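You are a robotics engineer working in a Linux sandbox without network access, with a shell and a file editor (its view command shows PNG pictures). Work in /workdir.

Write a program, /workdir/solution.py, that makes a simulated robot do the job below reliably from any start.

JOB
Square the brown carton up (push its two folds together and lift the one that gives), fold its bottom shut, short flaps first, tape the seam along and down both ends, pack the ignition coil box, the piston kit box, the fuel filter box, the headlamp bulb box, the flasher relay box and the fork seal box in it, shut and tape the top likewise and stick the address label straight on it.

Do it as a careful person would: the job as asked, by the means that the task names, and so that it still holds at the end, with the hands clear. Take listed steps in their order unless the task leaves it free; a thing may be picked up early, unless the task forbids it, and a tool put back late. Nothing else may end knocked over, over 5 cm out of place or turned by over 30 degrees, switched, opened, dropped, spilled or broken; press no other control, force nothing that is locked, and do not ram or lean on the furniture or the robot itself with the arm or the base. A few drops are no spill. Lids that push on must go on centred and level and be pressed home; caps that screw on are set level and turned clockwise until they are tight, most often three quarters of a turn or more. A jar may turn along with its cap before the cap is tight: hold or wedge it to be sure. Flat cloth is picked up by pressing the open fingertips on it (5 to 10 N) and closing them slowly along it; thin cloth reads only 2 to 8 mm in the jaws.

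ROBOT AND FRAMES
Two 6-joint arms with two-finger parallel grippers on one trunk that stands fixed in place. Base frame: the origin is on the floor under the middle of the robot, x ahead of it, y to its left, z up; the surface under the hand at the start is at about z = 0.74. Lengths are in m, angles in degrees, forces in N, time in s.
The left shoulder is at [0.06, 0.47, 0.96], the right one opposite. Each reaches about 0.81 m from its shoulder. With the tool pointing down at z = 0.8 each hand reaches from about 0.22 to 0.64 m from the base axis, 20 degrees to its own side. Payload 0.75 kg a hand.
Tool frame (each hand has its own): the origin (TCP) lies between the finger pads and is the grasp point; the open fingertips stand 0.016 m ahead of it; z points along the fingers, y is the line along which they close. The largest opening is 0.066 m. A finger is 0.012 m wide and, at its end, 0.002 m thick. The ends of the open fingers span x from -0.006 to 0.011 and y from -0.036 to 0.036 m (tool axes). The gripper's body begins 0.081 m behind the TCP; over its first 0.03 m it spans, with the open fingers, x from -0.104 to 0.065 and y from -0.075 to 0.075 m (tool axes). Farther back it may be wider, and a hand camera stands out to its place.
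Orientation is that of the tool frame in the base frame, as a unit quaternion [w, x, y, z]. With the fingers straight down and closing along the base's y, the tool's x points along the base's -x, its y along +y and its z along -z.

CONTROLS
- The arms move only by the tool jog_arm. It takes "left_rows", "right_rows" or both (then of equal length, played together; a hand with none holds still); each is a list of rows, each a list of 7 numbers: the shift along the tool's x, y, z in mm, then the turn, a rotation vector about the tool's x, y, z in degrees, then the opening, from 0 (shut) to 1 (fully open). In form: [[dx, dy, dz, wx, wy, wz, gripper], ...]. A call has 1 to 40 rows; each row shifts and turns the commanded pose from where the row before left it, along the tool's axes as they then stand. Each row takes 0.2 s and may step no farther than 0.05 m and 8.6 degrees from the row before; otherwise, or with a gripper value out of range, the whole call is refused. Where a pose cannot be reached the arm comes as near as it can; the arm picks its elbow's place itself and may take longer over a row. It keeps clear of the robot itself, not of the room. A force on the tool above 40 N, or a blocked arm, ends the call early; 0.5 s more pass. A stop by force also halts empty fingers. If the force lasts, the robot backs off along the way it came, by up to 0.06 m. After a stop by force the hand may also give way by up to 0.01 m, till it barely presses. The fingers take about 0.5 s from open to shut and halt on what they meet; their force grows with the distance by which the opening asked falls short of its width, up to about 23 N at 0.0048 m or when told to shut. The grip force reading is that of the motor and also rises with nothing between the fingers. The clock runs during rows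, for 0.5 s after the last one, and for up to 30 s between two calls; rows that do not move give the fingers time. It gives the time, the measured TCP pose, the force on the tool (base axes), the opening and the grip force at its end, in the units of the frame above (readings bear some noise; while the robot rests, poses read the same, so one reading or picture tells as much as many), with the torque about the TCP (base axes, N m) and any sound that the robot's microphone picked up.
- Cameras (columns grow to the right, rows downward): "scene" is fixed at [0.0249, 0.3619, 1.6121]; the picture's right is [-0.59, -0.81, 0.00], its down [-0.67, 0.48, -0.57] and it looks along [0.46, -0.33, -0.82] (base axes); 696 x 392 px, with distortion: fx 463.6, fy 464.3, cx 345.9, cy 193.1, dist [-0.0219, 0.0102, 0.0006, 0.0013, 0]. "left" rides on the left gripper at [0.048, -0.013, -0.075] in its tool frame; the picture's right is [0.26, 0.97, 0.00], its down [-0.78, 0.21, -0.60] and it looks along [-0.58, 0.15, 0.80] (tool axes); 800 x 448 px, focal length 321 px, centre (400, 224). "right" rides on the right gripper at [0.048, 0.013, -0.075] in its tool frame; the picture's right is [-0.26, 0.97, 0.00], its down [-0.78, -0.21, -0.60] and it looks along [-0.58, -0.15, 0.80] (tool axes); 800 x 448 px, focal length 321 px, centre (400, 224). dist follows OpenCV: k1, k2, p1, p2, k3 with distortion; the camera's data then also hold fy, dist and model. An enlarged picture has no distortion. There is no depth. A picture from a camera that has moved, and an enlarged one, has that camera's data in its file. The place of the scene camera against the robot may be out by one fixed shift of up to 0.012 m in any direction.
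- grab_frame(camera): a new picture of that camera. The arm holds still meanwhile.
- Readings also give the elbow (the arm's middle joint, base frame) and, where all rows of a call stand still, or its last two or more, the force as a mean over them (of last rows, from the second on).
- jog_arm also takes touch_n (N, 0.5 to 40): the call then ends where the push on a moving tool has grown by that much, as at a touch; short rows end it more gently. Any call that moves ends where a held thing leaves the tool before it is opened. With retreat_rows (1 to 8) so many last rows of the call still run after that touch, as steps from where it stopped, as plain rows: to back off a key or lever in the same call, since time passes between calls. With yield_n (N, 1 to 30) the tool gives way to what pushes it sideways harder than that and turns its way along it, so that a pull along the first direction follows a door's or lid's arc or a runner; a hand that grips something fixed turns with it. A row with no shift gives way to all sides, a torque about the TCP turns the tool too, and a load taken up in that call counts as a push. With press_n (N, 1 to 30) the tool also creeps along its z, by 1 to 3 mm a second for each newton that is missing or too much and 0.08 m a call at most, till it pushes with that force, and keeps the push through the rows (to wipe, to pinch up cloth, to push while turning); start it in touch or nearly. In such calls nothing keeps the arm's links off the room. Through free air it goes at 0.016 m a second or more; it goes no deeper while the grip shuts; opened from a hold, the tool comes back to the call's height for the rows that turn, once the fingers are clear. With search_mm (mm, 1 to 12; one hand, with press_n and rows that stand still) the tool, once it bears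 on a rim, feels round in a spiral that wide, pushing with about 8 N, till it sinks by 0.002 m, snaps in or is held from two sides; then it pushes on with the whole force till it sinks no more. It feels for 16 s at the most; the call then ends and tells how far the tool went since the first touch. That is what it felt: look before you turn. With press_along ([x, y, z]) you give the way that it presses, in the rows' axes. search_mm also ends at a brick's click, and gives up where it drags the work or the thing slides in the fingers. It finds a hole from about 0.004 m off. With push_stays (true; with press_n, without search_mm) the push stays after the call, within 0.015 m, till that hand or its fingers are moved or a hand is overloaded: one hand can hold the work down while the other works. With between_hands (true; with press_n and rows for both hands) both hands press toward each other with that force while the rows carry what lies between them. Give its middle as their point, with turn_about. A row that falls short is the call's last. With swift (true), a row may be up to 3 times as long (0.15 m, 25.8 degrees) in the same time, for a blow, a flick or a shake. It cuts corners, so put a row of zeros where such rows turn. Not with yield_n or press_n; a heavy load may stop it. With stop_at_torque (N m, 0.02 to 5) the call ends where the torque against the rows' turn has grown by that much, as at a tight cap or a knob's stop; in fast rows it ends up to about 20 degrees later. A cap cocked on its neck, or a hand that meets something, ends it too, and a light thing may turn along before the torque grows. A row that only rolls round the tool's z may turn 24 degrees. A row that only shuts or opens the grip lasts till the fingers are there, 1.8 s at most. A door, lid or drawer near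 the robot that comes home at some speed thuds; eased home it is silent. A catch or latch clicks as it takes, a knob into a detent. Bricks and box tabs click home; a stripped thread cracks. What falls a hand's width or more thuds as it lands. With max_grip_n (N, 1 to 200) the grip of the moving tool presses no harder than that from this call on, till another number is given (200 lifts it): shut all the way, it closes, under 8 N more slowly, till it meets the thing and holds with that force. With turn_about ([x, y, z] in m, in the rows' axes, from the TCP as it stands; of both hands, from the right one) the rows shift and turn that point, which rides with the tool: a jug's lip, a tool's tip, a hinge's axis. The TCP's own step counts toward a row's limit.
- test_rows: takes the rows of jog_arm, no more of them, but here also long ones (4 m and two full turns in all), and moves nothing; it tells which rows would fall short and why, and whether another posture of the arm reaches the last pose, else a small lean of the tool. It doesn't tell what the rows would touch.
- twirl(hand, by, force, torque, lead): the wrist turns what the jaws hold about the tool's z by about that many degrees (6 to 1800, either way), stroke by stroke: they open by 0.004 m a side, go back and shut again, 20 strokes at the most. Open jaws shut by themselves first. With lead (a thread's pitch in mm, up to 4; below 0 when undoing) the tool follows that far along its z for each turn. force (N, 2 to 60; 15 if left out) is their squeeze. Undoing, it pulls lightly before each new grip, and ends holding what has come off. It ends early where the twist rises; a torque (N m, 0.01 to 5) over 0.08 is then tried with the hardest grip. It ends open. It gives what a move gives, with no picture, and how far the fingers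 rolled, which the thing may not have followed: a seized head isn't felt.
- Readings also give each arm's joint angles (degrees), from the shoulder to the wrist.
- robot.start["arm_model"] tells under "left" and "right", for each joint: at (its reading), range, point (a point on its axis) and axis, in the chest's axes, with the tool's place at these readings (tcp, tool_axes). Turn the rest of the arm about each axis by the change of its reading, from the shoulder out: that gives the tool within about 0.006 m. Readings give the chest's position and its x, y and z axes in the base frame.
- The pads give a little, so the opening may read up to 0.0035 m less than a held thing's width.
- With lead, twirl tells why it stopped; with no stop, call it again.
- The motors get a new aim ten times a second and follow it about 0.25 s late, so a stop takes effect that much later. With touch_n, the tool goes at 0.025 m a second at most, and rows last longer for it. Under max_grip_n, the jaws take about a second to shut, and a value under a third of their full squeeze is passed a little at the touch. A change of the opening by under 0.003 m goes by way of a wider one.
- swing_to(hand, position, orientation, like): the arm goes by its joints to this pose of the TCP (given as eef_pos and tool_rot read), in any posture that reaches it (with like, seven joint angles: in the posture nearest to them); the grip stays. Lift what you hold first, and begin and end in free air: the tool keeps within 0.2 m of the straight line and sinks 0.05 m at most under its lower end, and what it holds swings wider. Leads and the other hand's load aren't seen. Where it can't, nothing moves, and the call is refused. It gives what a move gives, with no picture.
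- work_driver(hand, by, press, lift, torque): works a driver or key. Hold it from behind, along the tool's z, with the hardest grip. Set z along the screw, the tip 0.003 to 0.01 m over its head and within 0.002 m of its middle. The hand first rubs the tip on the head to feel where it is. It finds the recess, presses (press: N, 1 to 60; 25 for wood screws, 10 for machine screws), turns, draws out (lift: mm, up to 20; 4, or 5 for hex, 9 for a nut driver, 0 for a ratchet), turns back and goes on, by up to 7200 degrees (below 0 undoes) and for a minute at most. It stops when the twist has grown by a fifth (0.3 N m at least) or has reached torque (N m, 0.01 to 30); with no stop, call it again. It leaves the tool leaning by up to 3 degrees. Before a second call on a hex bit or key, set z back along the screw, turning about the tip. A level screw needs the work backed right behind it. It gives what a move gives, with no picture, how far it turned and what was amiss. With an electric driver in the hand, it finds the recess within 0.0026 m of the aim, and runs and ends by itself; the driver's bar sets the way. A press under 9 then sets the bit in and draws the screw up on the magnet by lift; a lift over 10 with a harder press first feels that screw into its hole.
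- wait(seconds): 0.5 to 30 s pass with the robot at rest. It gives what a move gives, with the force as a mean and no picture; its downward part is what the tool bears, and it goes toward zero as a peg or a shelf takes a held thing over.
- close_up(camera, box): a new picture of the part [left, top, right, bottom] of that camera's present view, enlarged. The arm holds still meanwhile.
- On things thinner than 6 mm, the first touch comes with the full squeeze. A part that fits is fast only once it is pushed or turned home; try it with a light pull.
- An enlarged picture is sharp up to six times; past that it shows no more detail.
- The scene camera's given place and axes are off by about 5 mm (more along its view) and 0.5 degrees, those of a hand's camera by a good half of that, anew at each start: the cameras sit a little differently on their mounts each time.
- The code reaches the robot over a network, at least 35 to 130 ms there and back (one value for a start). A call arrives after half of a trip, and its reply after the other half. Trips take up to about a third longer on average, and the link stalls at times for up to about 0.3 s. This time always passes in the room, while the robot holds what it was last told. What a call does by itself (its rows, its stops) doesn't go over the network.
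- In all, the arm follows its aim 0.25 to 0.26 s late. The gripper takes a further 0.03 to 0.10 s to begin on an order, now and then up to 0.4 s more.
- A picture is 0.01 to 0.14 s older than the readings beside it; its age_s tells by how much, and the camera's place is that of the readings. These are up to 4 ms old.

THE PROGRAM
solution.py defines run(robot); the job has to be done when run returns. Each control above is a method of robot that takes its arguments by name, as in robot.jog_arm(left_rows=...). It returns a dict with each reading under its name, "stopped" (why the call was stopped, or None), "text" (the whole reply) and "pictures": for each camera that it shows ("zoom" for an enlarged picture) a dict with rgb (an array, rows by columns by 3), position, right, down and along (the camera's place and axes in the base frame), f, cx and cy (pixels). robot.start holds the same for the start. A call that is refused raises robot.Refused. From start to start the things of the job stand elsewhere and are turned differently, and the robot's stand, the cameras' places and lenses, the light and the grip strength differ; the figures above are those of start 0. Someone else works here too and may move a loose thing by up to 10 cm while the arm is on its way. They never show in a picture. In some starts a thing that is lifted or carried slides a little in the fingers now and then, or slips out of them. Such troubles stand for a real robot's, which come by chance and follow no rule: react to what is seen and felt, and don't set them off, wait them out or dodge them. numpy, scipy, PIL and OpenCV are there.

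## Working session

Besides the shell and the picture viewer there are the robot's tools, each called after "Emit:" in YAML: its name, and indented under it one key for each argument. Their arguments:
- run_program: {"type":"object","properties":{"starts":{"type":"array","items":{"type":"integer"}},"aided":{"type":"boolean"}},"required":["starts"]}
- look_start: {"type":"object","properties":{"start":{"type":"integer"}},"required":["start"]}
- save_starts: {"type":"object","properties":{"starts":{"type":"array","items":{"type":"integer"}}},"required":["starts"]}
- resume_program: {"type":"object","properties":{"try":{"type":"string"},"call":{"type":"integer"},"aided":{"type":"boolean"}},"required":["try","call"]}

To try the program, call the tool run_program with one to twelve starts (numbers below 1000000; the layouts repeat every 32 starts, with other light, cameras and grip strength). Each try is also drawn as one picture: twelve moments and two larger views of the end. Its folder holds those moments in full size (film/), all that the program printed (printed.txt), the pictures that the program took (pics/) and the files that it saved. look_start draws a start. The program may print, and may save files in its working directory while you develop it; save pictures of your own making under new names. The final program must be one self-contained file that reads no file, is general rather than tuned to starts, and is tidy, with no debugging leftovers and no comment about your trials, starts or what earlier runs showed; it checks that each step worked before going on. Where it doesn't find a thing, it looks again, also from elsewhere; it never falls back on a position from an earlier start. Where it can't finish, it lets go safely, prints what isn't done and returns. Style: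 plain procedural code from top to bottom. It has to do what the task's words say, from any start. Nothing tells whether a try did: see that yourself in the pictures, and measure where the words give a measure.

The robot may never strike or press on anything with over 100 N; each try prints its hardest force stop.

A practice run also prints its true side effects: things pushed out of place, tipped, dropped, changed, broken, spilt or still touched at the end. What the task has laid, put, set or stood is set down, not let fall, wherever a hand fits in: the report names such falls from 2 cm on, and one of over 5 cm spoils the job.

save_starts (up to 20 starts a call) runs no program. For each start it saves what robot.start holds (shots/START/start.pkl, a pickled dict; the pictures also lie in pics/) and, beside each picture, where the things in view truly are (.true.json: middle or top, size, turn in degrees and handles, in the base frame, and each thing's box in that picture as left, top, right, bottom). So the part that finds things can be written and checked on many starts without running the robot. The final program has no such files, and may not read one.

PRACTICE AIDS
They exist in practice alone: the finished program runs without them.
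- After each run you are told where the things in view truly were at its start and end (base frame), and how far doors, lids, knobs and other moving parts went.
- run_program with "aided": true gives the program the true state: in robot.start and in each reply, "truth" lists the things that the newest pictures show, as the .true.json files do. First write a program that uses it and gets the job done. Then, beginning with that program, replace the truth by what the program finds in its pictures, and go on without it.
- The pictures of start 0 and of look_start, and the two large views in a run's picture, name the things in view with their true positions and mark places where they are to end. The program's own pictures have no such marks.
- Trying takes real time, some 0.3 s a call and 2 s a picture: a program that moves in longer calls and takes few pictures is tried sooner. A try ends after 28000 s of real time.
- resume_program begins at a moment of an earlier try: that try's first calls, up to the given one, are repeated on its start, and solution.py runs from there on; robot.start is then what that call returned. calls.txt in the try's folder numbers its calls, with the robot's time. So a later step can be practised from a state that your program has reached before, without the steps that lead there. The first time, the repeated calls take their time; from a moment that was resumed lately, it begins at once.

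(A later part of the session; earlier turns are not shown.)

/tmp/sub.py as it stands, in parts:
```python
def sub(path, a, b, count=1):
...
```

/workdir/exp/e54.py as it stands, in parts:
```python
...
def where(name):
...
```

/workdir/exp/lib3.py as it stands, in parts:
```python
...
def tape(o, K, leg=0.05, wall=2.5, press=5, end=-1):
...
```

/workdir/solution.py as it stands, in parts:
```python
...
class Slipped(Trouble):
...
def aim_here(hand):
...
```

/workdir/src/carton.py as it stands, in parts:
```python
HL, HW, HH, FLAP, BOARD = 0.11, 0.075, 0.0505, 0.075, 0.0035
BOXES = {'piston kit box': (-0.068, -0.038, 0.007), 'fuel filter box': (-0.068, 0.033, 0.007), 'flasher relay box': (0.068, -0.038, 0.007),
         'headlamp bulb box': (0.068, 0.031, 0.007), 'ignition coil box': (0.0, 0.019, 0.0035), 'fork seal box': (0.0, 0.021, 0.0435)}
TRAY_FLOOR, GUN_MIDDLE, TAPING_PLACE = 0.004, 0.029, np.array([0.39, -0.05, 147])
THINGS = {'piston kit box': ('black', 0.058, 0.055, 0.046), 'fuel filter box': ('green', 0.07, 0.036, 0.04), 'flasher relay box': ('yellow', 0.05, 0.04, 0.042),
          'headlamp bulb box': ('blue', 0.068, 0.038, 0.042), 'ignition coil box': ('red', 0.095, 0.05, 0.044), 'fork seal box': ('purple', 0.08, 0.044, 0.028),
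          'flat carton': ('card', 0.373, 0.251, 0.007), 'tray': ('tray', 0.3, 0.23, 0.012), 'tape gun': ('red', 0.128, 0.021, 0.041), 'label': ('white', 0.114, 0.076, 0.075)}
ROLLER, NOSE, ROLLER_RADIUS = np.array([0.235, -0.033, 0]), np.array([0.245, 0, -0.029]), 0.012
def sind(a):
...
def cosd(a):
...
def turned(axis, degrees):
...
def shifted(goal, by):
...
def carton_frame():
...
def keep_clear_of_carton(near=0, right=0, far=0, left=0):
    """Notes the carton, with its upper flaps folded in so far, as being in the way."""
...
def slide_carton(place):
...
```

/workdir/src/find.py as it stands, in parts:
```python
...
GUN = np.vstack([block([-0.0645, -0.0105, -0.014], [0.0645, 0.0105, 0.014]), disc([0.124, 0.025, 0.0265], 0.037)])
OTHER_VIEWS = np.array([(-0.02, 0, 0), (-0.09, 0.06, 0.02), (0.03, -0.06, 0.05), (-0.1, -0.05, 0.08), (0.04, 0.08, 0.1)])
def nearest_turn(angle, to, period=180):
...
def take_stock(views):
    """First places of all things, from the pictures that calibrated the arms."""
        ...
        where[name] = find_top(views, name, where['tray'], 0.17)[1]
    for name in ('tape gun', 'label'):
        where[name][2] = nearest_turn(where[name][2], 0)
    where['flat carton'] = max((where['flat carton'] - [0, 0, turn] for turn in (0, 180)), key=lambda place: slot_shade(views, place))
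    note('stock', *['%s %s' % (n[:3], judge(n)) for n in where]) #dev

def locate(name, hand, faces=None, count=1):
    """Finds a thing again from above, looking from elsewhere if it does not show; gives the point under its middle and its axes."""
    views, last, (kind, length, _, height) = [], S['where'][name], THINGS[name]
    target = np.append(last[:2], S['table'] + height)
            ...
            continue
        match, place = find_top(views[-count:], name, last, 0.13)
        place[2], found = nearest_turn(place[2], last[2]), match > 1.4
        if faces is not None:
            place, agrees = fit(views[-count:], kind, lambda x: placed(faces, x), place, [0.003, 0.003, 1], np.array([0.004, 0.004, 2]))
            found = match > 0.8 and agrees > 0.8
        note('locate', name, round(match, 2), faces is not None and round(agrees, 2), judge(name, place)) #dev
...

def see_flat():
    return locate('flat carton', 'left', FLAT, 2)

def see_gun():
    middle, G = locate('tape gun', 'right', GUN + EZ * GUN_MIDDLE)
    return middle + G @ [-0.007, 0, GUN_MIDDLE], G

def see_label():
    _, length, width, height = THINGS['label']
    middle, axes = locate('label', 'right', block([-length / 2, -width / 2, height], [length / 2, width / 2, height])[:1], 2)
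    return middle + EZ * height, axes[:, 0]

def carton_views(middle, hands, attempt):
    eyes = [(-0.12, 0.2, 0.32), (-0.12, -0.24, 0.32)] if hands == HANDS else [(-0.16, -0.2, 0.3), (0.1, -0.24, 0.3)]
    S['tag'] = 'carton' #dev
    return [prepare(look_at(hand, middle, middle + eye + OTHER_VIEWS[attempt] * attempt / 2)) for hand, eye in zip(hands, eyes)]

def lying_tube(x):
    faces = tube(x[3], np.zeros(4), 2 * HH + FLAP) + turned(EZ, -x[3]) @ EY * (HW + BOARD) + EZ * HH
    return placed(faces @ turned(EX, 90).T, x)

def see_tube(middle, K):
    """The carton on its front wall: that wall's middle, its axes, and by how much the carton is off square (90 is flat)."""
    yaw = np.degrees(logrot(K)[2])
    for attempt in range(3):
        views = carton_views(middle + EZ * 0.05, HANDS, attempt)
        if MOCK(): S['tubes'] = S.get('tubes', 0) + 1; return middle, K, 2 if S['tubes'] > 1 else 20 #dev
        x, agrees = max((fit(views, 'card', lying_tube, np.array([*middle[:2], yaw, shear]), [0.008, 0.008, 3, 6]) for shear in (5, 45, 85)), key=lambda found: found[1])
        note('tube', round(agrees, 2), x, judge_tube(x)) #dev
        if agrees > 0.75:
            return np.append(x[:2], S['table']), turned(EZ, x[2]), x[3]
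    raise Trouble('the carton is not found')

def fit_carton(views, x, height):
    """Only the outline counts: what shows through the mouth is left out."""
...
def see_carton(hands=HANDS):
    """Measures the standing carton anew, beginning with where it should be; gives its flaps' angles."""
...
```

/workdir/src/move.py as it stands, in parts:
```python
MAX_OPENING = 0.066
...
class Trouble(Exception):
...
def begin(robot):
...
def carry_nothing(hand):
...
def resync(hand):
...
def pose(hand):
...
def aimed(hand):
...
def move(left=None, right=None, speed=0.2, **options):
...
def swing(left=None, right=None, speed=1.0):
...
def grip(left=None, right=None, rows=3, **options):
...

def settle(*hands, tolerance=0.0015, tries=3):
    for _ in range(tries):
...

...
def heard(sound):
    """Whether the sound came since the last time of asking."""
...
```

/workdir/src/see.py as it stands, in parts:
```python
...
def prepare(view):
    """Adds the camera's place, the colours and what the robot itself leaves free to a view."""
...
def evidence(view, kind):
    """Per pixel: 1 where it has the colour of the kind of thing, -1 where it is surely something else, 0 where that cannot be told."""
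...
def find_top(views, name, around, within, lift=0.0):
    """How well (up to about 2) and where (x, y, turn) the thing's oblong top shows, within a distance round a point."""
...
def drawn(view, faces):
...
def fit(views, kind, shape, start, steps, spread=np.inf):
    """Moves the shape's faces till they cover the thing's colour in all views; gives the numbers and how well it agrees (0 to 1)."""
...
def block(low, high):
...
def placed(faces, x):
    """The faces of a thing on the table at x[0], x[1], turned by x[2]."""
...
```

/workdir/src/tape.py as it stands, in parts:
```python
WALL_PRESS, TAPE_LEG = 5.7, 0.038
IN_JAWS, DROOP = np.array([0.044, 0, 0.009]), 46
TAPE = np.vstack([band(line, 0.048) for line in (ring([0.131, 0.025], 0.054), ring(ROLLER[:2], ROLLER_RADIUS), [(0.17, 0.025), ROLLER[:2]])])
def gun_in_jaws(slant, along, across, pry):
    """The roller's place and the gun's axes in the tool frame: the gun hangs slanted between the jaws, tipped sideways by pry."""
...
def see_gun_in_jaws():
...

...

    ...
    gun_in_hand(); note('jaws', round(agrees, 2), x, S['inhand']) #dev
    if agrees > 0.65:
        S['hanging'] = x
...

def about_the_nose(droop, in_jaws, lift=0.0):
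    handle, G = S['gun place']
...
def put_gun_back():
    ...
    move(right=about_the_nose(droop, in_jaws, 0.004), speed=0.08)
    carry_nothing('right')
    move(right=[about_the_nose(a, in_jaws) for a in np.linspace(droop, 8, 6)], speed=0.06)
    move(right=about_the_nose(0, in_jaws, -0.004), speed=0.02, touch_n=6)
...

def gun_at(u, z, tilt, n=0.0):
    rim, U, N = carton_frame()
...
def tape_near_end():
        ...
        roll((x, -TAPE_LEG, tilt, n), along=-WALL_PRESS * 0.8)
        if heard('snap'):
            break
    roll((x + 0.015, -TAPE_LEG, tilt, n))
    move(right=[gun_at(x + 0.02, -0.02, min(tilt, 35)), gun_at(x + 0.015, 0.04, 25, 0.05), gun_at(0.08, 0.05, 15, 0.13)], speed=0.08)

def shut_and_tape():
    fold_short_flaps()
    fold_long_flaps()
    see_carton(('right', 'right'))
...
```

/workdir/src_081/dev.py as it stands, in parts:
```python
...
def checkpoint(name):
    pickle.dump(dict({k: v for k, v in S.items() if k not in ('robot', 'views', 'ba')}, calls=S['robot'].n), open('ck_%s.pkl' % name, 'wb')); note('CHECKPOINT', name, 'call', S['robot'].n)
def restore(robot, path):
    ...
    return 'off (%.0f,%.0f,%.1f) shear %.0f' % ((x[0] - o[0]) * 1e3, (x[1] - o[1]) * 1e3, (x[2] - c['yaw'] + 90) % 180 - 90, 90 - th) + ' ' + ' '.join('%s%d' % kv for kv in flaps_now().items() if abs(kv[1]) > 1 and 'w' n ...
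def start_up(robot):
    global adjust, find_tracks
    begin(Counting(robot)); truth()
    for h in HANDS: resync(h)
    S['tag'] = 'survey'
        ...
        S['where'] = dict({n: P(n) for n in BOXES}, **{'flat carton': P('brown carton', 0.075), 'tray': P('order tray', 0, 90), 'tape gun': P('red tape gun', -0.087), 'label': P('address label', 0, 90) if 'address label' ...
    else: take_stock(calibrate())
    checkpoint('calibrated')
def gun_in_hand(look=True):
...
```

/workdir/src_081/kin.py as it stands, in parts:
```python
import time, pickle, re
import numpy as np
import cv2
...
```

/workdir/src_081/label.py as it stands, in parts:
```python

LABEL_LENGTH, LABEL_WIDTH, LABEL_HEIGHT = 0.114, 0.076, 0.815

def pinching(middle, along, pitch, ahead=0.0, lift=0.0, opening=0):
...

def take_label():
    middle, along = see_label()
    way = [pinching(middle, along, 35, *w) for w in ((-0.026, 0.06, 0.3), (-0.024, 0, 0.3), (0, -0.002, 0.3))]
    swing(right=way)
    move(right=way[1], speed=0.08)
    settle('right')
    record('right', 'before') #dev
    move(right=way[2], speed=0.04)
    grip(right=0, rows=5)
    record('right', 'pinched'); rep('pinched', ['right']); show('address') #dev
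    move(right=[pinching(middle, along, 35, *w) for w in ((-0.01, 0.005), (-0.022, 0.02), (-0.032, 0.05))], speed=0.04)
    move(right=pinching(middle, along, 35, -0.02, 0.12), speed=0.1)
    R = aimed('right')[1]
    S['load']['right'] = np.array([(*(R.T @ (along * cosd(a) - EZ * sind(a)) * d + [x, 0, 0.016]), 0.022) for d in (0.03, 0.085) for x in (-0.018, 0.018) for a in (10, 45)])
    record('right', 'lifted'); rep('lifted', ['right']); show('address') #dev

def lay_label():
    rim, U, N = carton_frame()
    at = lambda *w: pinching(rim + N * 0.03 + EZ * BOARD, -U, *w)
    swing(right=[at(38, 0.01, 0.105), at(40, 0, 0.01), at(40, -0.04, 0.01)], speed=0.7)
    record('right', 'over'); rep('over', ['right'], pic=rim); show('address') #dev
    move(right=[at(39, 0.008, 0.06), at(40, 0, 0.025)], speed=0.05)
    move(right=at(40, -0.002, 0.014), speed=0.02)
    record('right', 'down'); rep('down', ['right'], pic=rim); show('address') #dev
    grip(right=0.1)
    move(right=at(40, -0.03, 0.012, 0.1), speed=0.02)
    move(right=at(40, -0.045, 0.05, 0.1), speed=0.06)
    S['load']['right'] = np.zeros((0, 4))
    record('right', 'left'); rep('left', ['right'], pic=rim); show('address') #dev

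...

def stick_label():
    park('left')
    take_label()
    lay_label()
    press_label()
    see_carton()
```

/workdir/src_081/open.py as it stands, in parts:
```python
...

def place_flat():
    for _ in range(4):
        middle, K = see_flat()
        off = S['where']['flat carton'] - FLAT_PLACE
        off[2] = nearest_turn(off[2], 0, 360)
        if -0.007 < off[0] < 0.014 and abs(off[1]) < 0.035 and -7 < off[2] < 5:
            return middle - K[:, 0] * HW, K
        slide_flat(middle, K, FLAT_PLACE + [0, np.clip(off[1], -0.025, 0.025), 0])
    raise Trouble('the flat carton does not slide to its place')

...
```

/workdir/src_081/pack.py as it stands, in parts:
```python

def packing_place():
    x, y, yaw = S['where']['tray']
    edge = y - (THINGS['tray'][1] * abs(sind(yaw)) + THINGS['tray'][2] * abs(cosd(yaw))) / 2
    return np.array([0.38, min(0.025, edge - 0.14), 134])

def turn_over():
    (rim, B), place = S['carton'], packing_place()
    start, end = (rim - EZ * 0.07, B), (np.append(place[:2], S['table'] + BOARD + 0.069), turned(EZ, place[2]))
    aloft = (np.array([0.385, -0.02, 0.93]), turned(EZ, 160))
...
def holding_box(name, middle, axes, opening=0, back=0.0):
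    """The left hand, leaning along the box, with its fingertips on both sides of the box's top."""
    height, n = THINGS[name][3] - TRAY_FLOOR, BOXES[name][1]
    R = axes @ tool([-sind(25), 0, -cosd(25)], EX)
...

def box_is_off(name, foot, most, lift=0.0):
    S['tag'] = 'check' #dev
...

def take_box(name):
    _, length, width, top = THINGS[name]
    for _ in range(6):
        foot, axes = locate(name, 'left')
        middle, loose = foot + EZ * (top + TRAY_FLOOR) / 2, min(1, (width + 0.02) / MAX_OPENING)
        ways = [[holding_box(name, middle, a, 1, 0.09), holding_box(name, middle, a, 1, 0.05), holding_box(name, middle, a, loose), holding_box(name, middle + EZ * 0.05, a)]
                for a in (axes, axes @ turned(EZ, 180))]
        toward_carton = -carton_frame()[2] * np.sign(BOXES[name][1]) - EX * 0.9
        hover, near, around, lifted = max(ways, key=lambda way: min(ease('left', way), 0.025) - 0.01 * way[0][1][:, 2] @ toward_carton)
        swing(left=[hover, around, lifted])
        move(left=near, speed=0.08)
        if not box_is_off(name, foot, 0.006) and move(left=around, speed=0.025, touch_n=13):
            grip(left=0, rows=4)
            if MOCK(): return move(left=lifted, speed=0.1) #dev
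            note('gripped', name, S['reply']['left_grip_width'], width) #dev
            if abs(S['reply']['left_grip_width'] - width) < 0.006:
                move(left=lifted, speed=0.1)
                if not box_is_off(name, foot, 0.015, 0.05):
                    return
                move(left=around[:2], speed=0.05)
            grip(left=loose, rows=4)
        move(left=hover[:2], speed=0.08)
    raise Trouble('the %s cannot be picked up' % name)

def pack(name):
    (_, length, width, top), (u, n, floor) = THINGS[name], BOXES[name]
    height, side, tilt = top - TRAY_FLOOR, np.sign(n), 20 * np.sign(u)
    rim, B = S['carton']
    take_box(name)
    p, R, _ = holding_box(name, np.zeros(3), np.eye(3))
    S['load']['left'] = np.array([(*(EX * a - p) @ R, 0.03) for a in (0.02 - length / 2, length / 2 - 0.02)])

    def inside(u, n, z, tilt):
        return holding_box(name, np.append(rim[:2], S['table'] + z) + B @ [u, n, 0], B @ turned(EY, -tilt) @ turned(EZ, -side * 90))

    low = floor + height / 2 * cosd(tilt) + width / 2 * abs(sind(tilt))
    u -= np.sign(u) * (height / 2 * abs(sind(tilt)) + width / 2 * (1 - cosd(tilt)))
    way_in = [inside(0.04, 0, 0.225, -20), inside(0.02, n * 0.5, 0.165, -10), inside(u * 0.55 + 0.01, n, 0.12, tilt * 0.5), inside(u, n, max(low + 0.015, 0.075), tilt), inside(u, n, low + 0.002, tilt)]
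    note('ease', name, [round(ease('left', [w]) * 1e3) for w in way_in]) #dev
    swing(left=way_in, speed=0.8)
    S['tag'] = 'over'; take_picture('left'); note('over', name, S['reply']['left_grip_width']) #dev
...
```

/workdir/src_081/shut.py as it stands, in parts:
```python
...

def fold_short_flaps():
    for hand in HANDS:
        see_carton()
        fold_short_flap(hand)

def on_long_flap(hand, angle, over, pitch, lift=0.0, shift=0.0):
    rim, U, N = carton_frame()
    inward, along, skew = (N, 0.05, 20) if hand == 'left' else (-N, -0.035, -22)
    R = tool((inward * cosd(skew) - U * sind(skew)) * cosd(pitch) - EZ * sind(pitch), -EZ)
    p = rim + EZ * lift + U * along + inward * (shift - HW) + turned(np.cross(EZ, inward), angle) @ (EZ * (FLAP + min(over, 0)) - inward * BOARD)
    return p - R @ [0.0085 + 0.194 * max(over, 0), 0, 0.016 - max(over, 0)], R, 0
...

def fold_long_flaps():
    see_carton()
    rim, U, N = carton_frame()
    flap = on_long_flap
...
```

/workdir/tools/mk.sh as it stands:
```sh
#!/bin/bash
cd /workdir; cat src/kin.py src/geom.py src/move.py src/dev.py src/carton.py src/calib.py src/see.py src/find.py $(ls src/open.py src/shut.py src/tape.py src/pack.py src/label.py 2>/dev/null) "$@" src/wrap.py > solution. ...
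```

```bash
cd /workdir && python3 - <<'E'
exec(open('tools/sub.py').read())
sub('src/find.py', "+ 1000:", "+ 500:")
sub('src/find.py', """    for name in ('tape gun', 'label'):
        where[name][2] = nearest_turn(where[name][2], 0)
""", """    where['label'][2] = nearest_turn(where['label'][2], 0)
""")
sub('src/find.py', "def locate(name, hand, faces=None, count=1):", "def locate(name, hand, faces=None, count=1, turns=(0,)):")
sub('src/find.py', "[], S['where'][name], THINGS[name]", "[], S['where'][name], S['size'][name]")
sub('src/find.py', "find_top(views[-count:], name, last, 0.13)", "find_top(views[-count:], name, last, 0.13 + 0.025 * (len(views) - count))")
sub('src/find.py', """            place, agrees = fit(views[-count:], kind, lambda x: placed(faces, x), place, [0.003, 0.003, 1], np.array([0.004, 0.004, 2]))
""", """            place, agrees = max((fit(views[-count:], kind, lambda x: placed(faces, x), place + [0, 0, turn], [0.003, 0.003, 1], np.array([0.004, 0.004, 2]))
                                 for turn in turns), key=lambda fitted: fitted[1])
""")
sub('src/find.py', """def see_gun():
    middle, G = locate('tape gun', 'right', GUN + EZ * GUN_MIDDLE)
    return middle + G @ [-0.007, 0, GUN_MIDDLE], G

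def see_label():
    _, length, width, height = THINGS['label']
    middle, axes = locate('label', 'right', block([-length / 2, -width / 2, height], [length / 2, width / 2, height])[:1], 2)
    return middle + EZ * height, axes[:, 0]
""", '''def see_gun():
    return locate('tape gun', 'right', GUN + EZ * GUN_MIDDLE, turns=(0, 180))

def see_label():
    _, length, width, height = S['size']['label']
    middle, axes = locate('label', 'right', block([-length / 2, -width / 2, height], [length / 2, width / 2, height])[:1], 2)
    return middle + EZ * height, axes[:, 0]

def has_moved(name, hand, foot, axes, slack, lift=0.0):
    """Whether the hand, which is near the thing, plainly sees it elsewhere than expected."""
    S['tag'] = 'check' #dev
    if MOCK(): return False #dev
    match, place = find_top([prepare(take_picture(hand))], name, foot, 0.06, lift)
    note('check', name, lift, round(match, 2), ((place[:2] - foot[:2]) @ axes[:2, :2] * 1e3).round(), judge(name, place)) #dev
    return match > 1.3 and (np.abs((place[:2] - foot[:2]) @ axes[:2, :2]) > np.array([0.014, 0.006]) + slack).any()

def find_fallen_box(name):
    """It may lie on any of its faces; gives whether it is in the carton."""
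    (rim, B), (kind, length, width, top), spot = S['carton'], THINGS[name], np.append(pose('left')[0][:2], S['table'])
    S['tag'] = 'fallen' #dev
    view = prepare(look_at('left', rim - EZ * 0.05, rim + EZ * 0.24))
    floor = drawn(view, (block([-HL, -HW, 0], [HL, HW, -0.07])[:1]) @ B.T + rim) & drawn(view, block([-HL, -HW, 0], [HL, HW, FLAP])[:1] @ B.T + rim)
    shown = (cv2.erode((evidence(view, kind) > 0).astype(np.uint8), np.ones((5, 5))) & floor).sum() / floor.sum()
    views, found = [prepare(look_at('left', spot, spot + shift + EZ * 0.32)) for shift in OTHER_VIEWS[:3]], []
    for a, b, height in ((length, width, top - TRAY_FLOOR), (length, top - TRAY_FLOOR, width), (width, top - TRAY_FLOOR, length)):
        S['size'][name] = kind, max(a, b), min(a, b), height + TRAY_FLOOR
        found.append((*find_top(views, name, spot, 0.22), S['size'][name]))
    match, S['where'][name], S['size'][name] = max(found, key=lambda candidate: candidate[0])
    note('fallen', name, round(shown, 3), [(round(f[0], 2), f[1].round(3)) for f in found], truth().get(name)) #dev
    return match < 1.5 and shown > 0.015
''')
# ---- flat carton at any turn
sub('src/open.py', """def place_flat():
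    for _ in range(4):
        middle, K = see_flat()
        off = S['where']['flat carton'] - FLAT_PLACE
        off[2] = nearest_turn(off[2], 0, 360)
        if -0.007 < off[0] < 0.014 and abs(off[1]) < 0.035 and -7 < off[2] < 5:
            return middle - K[:, 0] * HW, K
        slide_flat(middle, K, FLAT_PLACE + [0, np.clip(off[1], -0.025, 0.025), 0])
""", '''def turning_stroke(place, turn):
    """The flat carton is turned near the table's front, midway between the tray and the tape roll."""
    spot = np.array([0.375, (tray_edge() + S['where']['tape gun'][1] + 0.08) / 2 - 0.01])
    return np.append(spot, place[2] + np.clip(turn, -33, 33) * (np.linalg.norm(place[:2] - spot) < 0.03))

def place_flat():
    for _ in range(12):
        middle, K = see_flat()
        off = S['where']['flat carton'] - FLAT_PLACE
        off[2] = nearest_turn(off[2], 0, 360)
        if -0.007 < off[0] < 0.014 and abs(off[1]) < 0.035 and -7 < off[2] < 5:
            return middle - K[:, 0] * HW, K
        slide_flat(middle, K, FLAT_PLACE + [0, np.clip(off[1], -0.025, 0.025), 0] if abs(off[2]) < 22 else turning_stroke(FLAT_PLACE + off, -off[2]))
''')
sub('src/pack.py', """def packing_place():
    x, y, yaw = S['where']['tray']
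    edge = y - (THINGS['tray'][1] * abs(sind(yaw)) + THINGS['tray'][2] * abs(cosd(yaw))) / 2
    return np.array([0.38, min(0.025, edge - 0.14), 134])

def turn_over():
    (rim, B), place = S['carton'], packing_place()
""", """def turn_over():
    (rim, B), place = S['carton'], np.array([0.38, min(0.025, tray_edge() - 0.14), 134])
""")
sub('src/find.py', "def see_flat():", '''def tray_edge():
    (_, y, yaw), (_, length, width, _) = S['where']['tray'], THINGS['tray']
    return y - (length * abs(sind(yaw)) + width * abs(cosd(yaw))) / 2

def see_flat():''')
s=open('src/pack.py').read()
s=s[:s.index('def box_is_off')].replace("THINGS[name][3]","S['size'][name][3]")+'''def take_box(name):
    _, length, width, top = S['size'][name]
    for attempt in range(6):
        foot, axes = locate(name, 'left')
        middle, loose = foot + EZ * (top + TRAY_FLOOR) / 2, min(1, (width + 0.02) / MAX_OPENING)
        ways = [[holding_box(name, middle, a, 1, 0.09), holding_box(name, middle, a, 1, 0.05), holding_box(name, middle, a, loose), holding_box(name, middle + EZ * 0.05, a)]
                for a in (axes, axes @ turned(EZ, 180))]
        toward_carton = -carton_frame()[2] * np.sign(BOXES[name][1]) - EX * 0.9
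        hover, near, around, lifted = max(ways, key=lambda way: min(ease('left', way), 0.025) - 0.01 * way[0][1][:, 2] @ toward_carton)
        swing(left=[hover, around, lifted])
        move(left=near, speed=0.08)
        if not has_moved(name, 'left', foot, axes, 0.002 * attempt) and move(left=around, speed=0.025, touch_n=13):
            grip(left=0, rows=4)
            if MOCK(): return move(left=lifted, speed=0.1) #dev
            note('gripped', name, S['reply']['left_grip_width'], width) #dev
            if abs(S['reply']['left_grip_width'] - width) < 0.006:
                S['held']['left'] = name
                move(left=lifted, speed=0.1)
                if attempt > 1 or not has_moved(name, 'left', foot, axes, 0.006, 0.05):
                    return
                move(left=around[:2], speed=0.05)
                carry_nothing('left')
            grip(left=loose, rows=4)
        move(left=hover[:2], speed=0.08)
    raise Trouble('the %s cannot be picked up' % name)

def put_box_in(name):
    (_, length, width, top), (u, n, floor) = S['size'][name], BOXES[name]
    height, side, tilt = top - TRAY_FLOOR, np.sign(n), 20 * np.sign(u)
    rim, B = S['carton']
    p, R, _ = holding_box(name, np.zeros(3), np.eye(3))
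    S['load']['left'] = np.array([(*(EX * a - p) @ R, 0.03) for a in (0.02 - length / 2, length / 2 - 0.02)])

    def inside(u, n, z, tilt):
        return holding_box(name, np.append(rim[:2], S['table'] + z) + B @ [u, n, 0], B @ turned(EY, -tilt) @ turned(EZ, -side * 90))

    low = floor + height / 2 * cosd(tilt) + width / 2 * abs(sind(tilt))
    u -= np.sign(u) * (height / 2 * abs(sind(tilt)) + width / 2 * (1 - cosd(tilt)))
    way_in = [inside(0.04, 0, 0.225, -20), inside(0.02, n * 0.5, 0.165, -10), inside(u * 0.55 + 0.01, n, 0.12, tilt * 0.5), inside(u, n, max(low + 0.015, 0.075), tilt), inside(u, n, low + 0.002, tilt)]
    note('ease', name, [round(ease('left', [w]) * 1e3) for w in way_in]) #dev
    swing(left=way_in, speed=0.8)
    S.get('drop', lambda *a: 0)(name) #dev
    mock_free('body') #dev
    move(left=way_in[1:3], speed=0.1)
    move(left=way_in[3:], speed=0.025, touch_n=20)
    rep('down', ['left']) #dev
    carry_nothing('left')
    loose = min(1, (width + 0.007) / MAX_OPENING)
    grip(left=loose, rows=4)
    move(left=[(*w[:2], loose) for w in way_in[-2::-1] if w[0][2] > aimed('left')[0][2]], speed=0.12)
    S['tag'] = 'packed'; rep('out', ['left'], pic=rim) #dev
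    t = truth().get(name); t and note('   ', name, ((A(*t['centre']) - rim) @ B * 1e3).round(), t['yaw'], t['tilt']) #dev
    mock_free() #dev

def pack(name):
    for _ in range(3):
        see_carton(('right', 'right'))
        try:
            take_box(name)
            put_box_in(name)
            return
        except Slipped:
            note('SLIPPED', name, pose('left')[0]) #dev
            come_away('left', carton_frame()[0][2] + FLAP + 0.04)
            if find_fallen_box(name):
                return
    raise Trouble('the %s keeps slipping out of the fingers' % name)
'''
open('src/pack.py','w').write(s)
sub('src/move.py', "def settle(", '''def come_away(hand, height):
    """The hand, empty, goes up to the height as straight as it can."""
    carry_nothing(hand)
    grip(**{hand: max(S['grip'][hand], 0.6)})
    p, R = aimed(hand)
    way = [(np.append(p[:2], z), R) for z in np.arange(p[2], height, 0.02)]
    within = list(itertools.takewhile(lambda goal: margin(ik(hand, *goal, S['aim'][hand] + S['offset'][hand])) > 0, way))
    if within:
        move(**{hand: within}, speed=0.1)

def settle(''')
sub('src/kin.py', "import time, pickle, re\n", "import time, pickle #dev\nimport itertools\nimport re\n")

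s=open('src/tape.py').read()
a,b=s.index('def about_the_nose'),s.index('def gun_at')
s=s[:a]+'''def about_the_nose(lying, droop, in_jaws, lift=0.0):
    """The right hand, pointing down, as it raises the handle of the gun whose nose stays on the table."""
    foot, G = lying
    return foot + G @ ([-0.007, 0, GUN_MIDDLE] + NOSE + turned(EY, droop) @ (in_jaws - NOSE)) + EZ * lift, tool(-EZ, G[:, 0])

def take_gun():
    """Held lightly, the gun sags till its handle rests against the palm; then the jaws hold it fast."""
    for attempt in range(4):
        lying = see_gun()
        S.setdefault('gun home', (lying, S['where']['tape gun']))
        at = lambda droop, lift=0.0: about_the_nose(lying, droop, IN_JAWS, lift)
        swing(right=[(*at(0, 0.1), 1), at(0), at(DROOP, 0.06)])
        move(right=at(0, 0.05), speed=0.1)
        if not has_moved('tape gun', 'right', *lying, 0.003 * attempt) and move(right=(*at(0), 0.65), speed=0.025, touch_n=15):
            rep('at handle') #dev
            grip(right=0, rows=7, max_grip_n=9)
            rep('light grip') #dev
            if abs(S['reply']['right_grip_width'] - THINGS['tape gun'][2]) < 0.004:
                S['held']['right'] = 'tape gun'
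                move(right=[at(droop) for droop in np.linspace(0, DROOP, 7)], speed=0.08)
                gun_in_hand(); rep('drooped ' + S['inhand']) #dev
                grip(right=0, rows=4, max_grip_n=200)
                move(right=at(DROOP, 0.06), speed=0.08)
                S['hanging'] = np.array([SLANT, 0.0, 0.0])
                carry_gun(0)
                return
            grip(right=0.65, rows=4, max_grip_n=200)
        move(right=at(0, 0.1), speed=0.1)
    raise Trouble('the tape gun cannot be picked up')

def put_gun_back():
    (roller, held), (lying, place) = S['gun'], S['gun home']
    slant = np.degrees(np.arctan2(held[2, 0], held[0, 0]))
    at = lambda droop, lift=0.0: about_the_nose(lying, droop, ROLLER - held.T @ roller, lift)
    swing(right=[at(slant, 0.06), at(0)], speed=0.7)
    move(right=at(slant, 0.004), speed=0.08)
    carry_nothing('right')
    move(right=[at(droop) for droop in np.linspace(slant, 8, 6)], speed=0.06)
    move(right=at(0, -0.004), speed=0.02, touch_n=6)
    grip(right=0.65, rows=4)
    move(right=at(0, 0.1), speed=0.1)
    S['where']['tape gun'] = place
    rep('gun back', pic=True); show('gun') #dev

def with_gun(work):
    for _ in range(3):
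        try:
            if not S['held']['right']:
                take_gun()
            return work()
        except Slipped:
            S['where']['tape gun'] = np.append(pose('right')[0][:2], 0)
            note('SLIPPED gun', pose('right')[0]); snap(); show('gun') #dev
            come_away('right', 1.0)
            grip(right=1, max_grip_n=200)
    raise Trouble('the tape gun keeps slipping out of the fingers')

'''+s[b:s.index('def shut_and_tape')]+'''def tape_shut():
    with_gun(tape_seam)
    with_gun(put_gun_back)
    move(left=shifted(aimed('left'), EZ * 0.05), speed=0.1)
    if min(see_carton()[1::2]) < 80:
        raise Trouble('the tape does not hold the flaps shut')
'''
s=s.replace("IN_JAWS, DROOP = np.array([0.044, 0, 0.009]), 46","IN_JAWS, DROOP, SLANT = np.array([0.044, 0, 0.009]), 46, 45.5").replace("agrees > 0.65","agrees > 0.58")
s=s.replace("""        if heard('snap'):
            break
""","""        cut = heard('snap')
        if cut:
            break
""").replace("""gun_at(0.08, 0.05, 15, 0.13)], speed=0.08)
""","""gun_at(0.08, 0.05, 15, 0.13)], speed=0.08)
    if MOCK(): return #dev
    if not (cut or heard('snap')):
        raise Trouble('the tape is not cut')
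""")
open('src/tape.py','w').write(s)

sub('src/shut.py', """def fold_short_flaps():
    for hand in HANDS:
        see_carton()
        fold_short_flap(hand)
""", """def fold_short_flaps():
    see_carton()
    for hand, flap in zip(HANDS, (0, 2)):
        for _ in range(3):
            fold_short_flap(hand)
            if see_carton()[flap] > 45:
                break
        else:
            raise Trouble('a short flap does not stay folded')
""")
sub('src/shut.py', """def fold_long_flaps():
    see_carton()
    rim""", '''def fold_long_flaps():
    """The right hand holds the short flaps down till the left long flap lies on them; in the end the left hand holds both long ones."""
    rim''')
open('src/shut.py','a').write('''
def fold_shut():
    fold_short_flaps()
    for _ in range(2):
        fold_long_flaps()
        if min(see_carton(('right', 'right'))[1::2]) > 75:
            return
        move(left=shifted(aimed('left'), EZ * 0.03), speed=0.05)
        keep_clear_of_carton(70, 25, 70, 25)
        come_away('left', carton_frame()[0][2] + 0.12)
        see_carton()
    raise Trouble('the long flaps do not go down')
''')

s=open('src/label.py').read()
s=s.replace("LABEL_LENGTH, LABEL_WIDTH, LABEL_HEIGHT = 0.114, 0.076, 0.815\n","LABEL_LENGTH, LABEL_ASIDE = THINGS['label'][1], 0.03\n").replace("N * 0.03 ","N * LABEL_ASIDE ")
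a,b=s.index('def take_label'),s.index('def lay_label')
s=s[:a]+'''def take_label():
    for attempt in range(4):
        middle, along = see_label()
        at = lambda *w: pinching(middle, along, 35, *w)
        way = [at(-0.026, 0.06, 0.3), at(-0.024, 0.003 * attempt * (-1) ** attempt, 0.3), at(0, -0.002, 0.3)]
        swing(right=way)
        move(right=way[1], speed=0.08)
        settle('right')
        move(right=way[2], speed=0.04)
        grip(right=0, rows=5)
        rep('pinched', ['right']); show('address') #dev
        move(right=[at(-0.01, 0.005), at(-0.022, 0.02), at(-0.032, 0.05)], speed=0.04)
        S['tag'] = 'feeder' #dev
        view = prepare(take_picture('right'))
        white = evidence(view, 'white')[drawn(view, placed(block([0, -0.03, 0], [0.05, 0.03, THINGS['label'][3]])[:1], S['where']['label'])) > 0]
        note('white left on the feeder', (white > 0).sum(), len(white)); show('address') #dev
        move(right=at(-0.02, 0.12), speed=0.1)
        if MOCK(): white = np.zeros(1) #dev
        if (white > 0).sum() <= 0.45 * len(white):
            R = aimed('right')[1]
            S['load']['right'] = np.array([(*(R.T @ (along * cosd(a) - EZ * sind(a)) * d + [x, 0, 0.016]), 0.022) for d in (0.03, 0.085) for x in (-0.018, 0.018) for a in (10, 45)])
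            return
    raise Trouble('the label does not come off its feeder')

'''+s[b:s.index('def stick_label')]+'''def stick_label():
    rim, U, N = carton_frame()
    park('left')
    take_label()
    lay_label()
    press_label()
    see_carton(('right', 'right'))
    S['where']['label'] = np.append((rim + N * LABEL_ASIDE)[:2], np.degrees(np.arctan2(U[1], U[0])))
    S['size']['label'] = (*THINGS['label'][:3], 2 * HH + 2 * BOARD - 0.002)
    askew = np.degrees(np.arcsin(see_label()[1] @ carton_frame()[2]))
    note('label askew', askew) #dev
    if abs(askew) > 6:
        raise Trouble('the label lies %.0f degrees askew' % abs(askew))
'''
import re
s=re.sub(r"record\('right', '\w+'\); ","",s).replace("    S['load']['right'] = np.zeros((0, 4))\n","    carry_nothing('right')\n")
open('src/label.py','w').write(s)

open('src/job.py','w').write('''
def look_round():
    for hand in HANDS:
        resync(hand)
    take_stock(calibrate())

def open_carton():
    lying = square_up()
    for _ in range(3):
        try:
            stand_up(*lying)
            return see_carton()
        except Trouble as trouble:
            note('STAND UP', trouble) #dev
            come_away('right', 1.0)
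            lying = see_tube(*lying[:2])
    raise Trouble('the carton does not stand up')

def shut_top():
    slide_carton(TAPING_PLACE)
    fold_shut()

def let_go(hand):
    """Sets down what the hand holds, and takes it out of the way."""
    if S['held'][hand] == 'tape gun' and 'gun' in S:
        put_gun_back()
    elif S['held'][hand]:
        p, R = aimed(hand)
        move(**{hand: (np.append(p[:2], S['table'] + 0.02), R)}, speed=0.025, touch_n=12)
    come_away(hand, 1.0)
    park(hand)

def run(robot):
    robot = Counting(robot) #dev
    begin(robot)
    steps = [('find the things', look_round), ('square the carton up', open_carton), ('fold its bottom shut', fold_shut), ('tape its bottom', tape_shut),
             ('turn it over', turn_over), *[('pack the ' + name, pack, name) for name in BOXES],
             ('shut its top', shut_top), ('tape its top', tape_shut), ('stick the label on straight', stick_label)]
    steps[0] = ('find the things', start_up) #dev
    while steps:
        try:
            steps[0][1](*steps[0][2:])
        except (Trouble, robot.Refused) as trouble:
            print('Stopped: %s.' % trouble)
            note('TROUBLE', trouble, where_raised(trouble)) #dev
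            break
        checkpoint(steps[0][0].replace(' ', '_')) #dev
        steps.pop(0)
    for hand in HANDS[::-1]:
        try:
            let_go(hand)
        except (Trouble, robot.Refused) as trouble:
            print('The %s hand is not clear: %s.' % (hand, trouble))
    print('Not done: %s.' % ', '.join(step[0] for step in steps) if steps else 'The carton is packed, taped and labelled.')
''')
sub('src/dev.py', """def start_up(robot):
    global adjust, find_tracks
    begin(Counting(robot)); truth()
""", """def where_raised(e):
    import traceback; return [(f.name, f.lineno) for f in traceback.extract_tb(e.__traceback__)][1:]
def start_up():
    global adjust, find_tracks
    truth()
""")
sub('src/dev.py', "    else: take_stock(calibrate())\n    checkpoint('calibrated')", "    else: take_stock(calibrate())")
sub('src/dev.py', "if k not in ('robot', 'views', 'ba')", "if k not in ('robot', 'views', 'ba', 'drop')")
E
cat tools/mk.sh
```

```text
#!/bin/bash
cd /workdir; cat src/kin.py src/geom.py src/move.py src/dev.py src/carton.py src/calib.py src/see.py src/find.py $(ls src/open.py src/shut.py src/tape.py src/pack.py src/label.py 2>/dev/null) "$@" src/wrap.py > solution.py; python3 -c "import ast;ast.parse(open('solution.py').read())"
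```

```bash
cd /workdir && python3 - <<'E'
exec(open('tools/sub.py').read())
sub('src/shut.py', "def fold_short_flaps():\n    see_carton()\n", "def fold_short_flaps():\n")
sub('src/label.py', """at(-0.032, 0.05)], speed=0.04)
""", """at(-0.032, 0.05)], speed=0.04)
        move(right=at(-0.02, 0.12), speed=0.1)
""")
sub('src/label.py', """show('address') #dev
        move(right=at(-0.02, 0.12), speed=0.1)
""", """show('address') #dev
""")
sub('src/tape.py', "                S['held']['right'] = 'tape gun'\n", "                S['held']['right'], S['hanging'] = 'tape gun', np.array([SLANT, 0.0, 0.0])\n")
sub('src/tape.py', "                S['hanging'] = np.array([SLANT, 0.0, 0.0])\n", "")
sub('src/tape.py', "(roller, held), (lying, place) = S['gun'], S['gun home']", "(roller, held), (lying, place) = gun_in_jaws(*S['hanging'], 0), S['gun home']")
sub('src/job.py', " and 'gun' in S:", ":")
sub('src/tape.py', """    with_gun(put_gun_back)
""", """    try:
        with_gun(put_gun_back)
    except Trouble as trouble:
        if S['held']['right']:
            raise
        print('The tape gun is not back in its place: %s.' % trouble)
""")
sub('src/pack.py', "    S.get('drop', lambda *a: 0)(name) #dev\n", "")
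E
cat > tools/mk.sh <<'E'
#!/bin/bash
cd /workdir; cat src/{kin,geom,move,dev,carton,calib,see,find,open,shut,tape,pack,label,job}.py "$@" src/wrap.py > solution.py; python3 -c "import ast;ast.parse(open('solution.py').read())"
E
cat >> src/dev.py <<'E'
def which_start(robot):
    for k in range(20):
        if np.allclose(pickle.load(open('/workdir/shots/%d/start.pkl' % k, 'rb'))['left_eef_pos'], robot.start['left_eef_pos'], atol=0.0006): return k
def arm_drops(drops):
    """drops: [(thing, nth hold, nth send while held, fraction)]: the jaws open there, as if the thing slipped out."""
    global send
    whole, holds, state = send, {}, dict(name=None, n=0)
    def send(rows, **o):
        for h in rows:
            name = S['held'][h]
            if name != state.get(h):
                state[h], state['n'] = name, 0
                holds[name] = holds.get(name, 0) + 1
            state['n'] += bool(name)
            for thing, hold, nth, fraction in drops:
                if name == thing and holds[name] == hold and state['n'] == nth:
                    k = max(1, int(len(rows[h]) * fraction)); note('DROP', name, k, len(rows[h]))
                    whole({h: rows[h][:k] + [[0.0] * 6 + [0.9]] * 3 + [[0.0] * 7] * 3 * (name != 'tape gun')}); S['grip'][h] = 0.9 * (name == 'tape gun'); aim_here(h); resync(h); state[h] = None
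                    raise Slipped('dropped on purpose')
        for h in HANDS:
            if not S['held'][h]: state[h] = None
        return whole(rows, **o)
E
cat > exp/e56.py <<'E'
def run(robot, run=run):
    arm_drops({9: [('ignition coil box', 1, 2, 0.25), ('fork seal box', 1, 2, 0.5)], 11: [('headlamp bulb box', 1, 2, 0.35), ('fork seal box', 1, 2, 1.0)],
               13: [('tape gun', 2, 1, 0.9)], 14: [('tape gun', 2, 4, 0.3)]}.get(which_start(robot), []))
    run(robot); snap()
E
tools/mk.sh exp/e56.py; tools/m.sh 3 2 16 9 13 | grep -v 'q5\|test line\|body.: 0\|fold_\|hold_again\|put_box_in '
python3 - <<'E'
import os; os.chdir('/workdir')
exec(open('tools/lib.py').read()); exec(open('tools/rec.py').read())
for run in ('081_start3','081_start6','081_start12','081_start18'):
    restore_ck(run,'taped1'); out=[]
    for r in recs(run):
        if r['tag'] in ('before','lifted'):
            view=rec_view(r); white = evidence(view, 'white')[drawn(view, placed(block([0, -0.03, 0], [0.05, 0.03, THINGS['label'][3]])[:1], S['where']['label'])) > 0]; out.append((r['tag'],int((white>0).sum()),len(white)))
    print(out)
E
```

```text
WARN call 372 {'left jump': -2} | tape_seam move(left=[shifted(across, EZ * 0.02), shifted(aside, EZ * 0.02), shif
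mock ok, t=1152
WARN call 409 {'left jump': -2} | tape_seam move(left=[shifted(across, EZ * 0.02), shifted(aside, EZ * 0.02), shif
mock ok, t=1243
WARN call 409 {'left jump': -2} | tape_seam move(left=[shifted(across, EZ * 0.02), shifted(aside, EZ * 0.02), shif
WARN call 438 {'elbow': -4} | take_label move(right=way[1], speed=0.08)
WARN call 439 {'elbow': -5} | take_label settle('right')
mock ok, t=1243
WARN call 371 {'left jump': -2} | tape_seam move(left=[shifted(across, EZ * 0.02), shifted(aside, EZ * 0.02), shif
mock ok, t=1150
WARN call 1 {'right stretch': -3} | park swing(**{hand: (np.array([0.27, 0.36 * np.sign(SHOULDER[hand][1]), 1.0
WARN call 382 {'left jump': -2} | tape_seam move(left=[shifted(across, EZ * 0.02), shifted(aside, EZ * 0.02), shif
mock ok, t=1179
[('before', 5734, 5736), ('lifted', 279, 5323)]
[('before', 5075, 5211), ('lifted', 0, 5409)]
[('before', 5641, 5641), ('lifted', 0, 5382)]
[('before', 5600, 5602), ('lifted', 0, 5555)]
```

```bash
cd /workdir; rm -rf runs/0[0-6]*/pics runs/07[0-3]*/pics; df -h . | tail -1
```

```text
/dev/vda        252G  5.9G   76G   8% /
```

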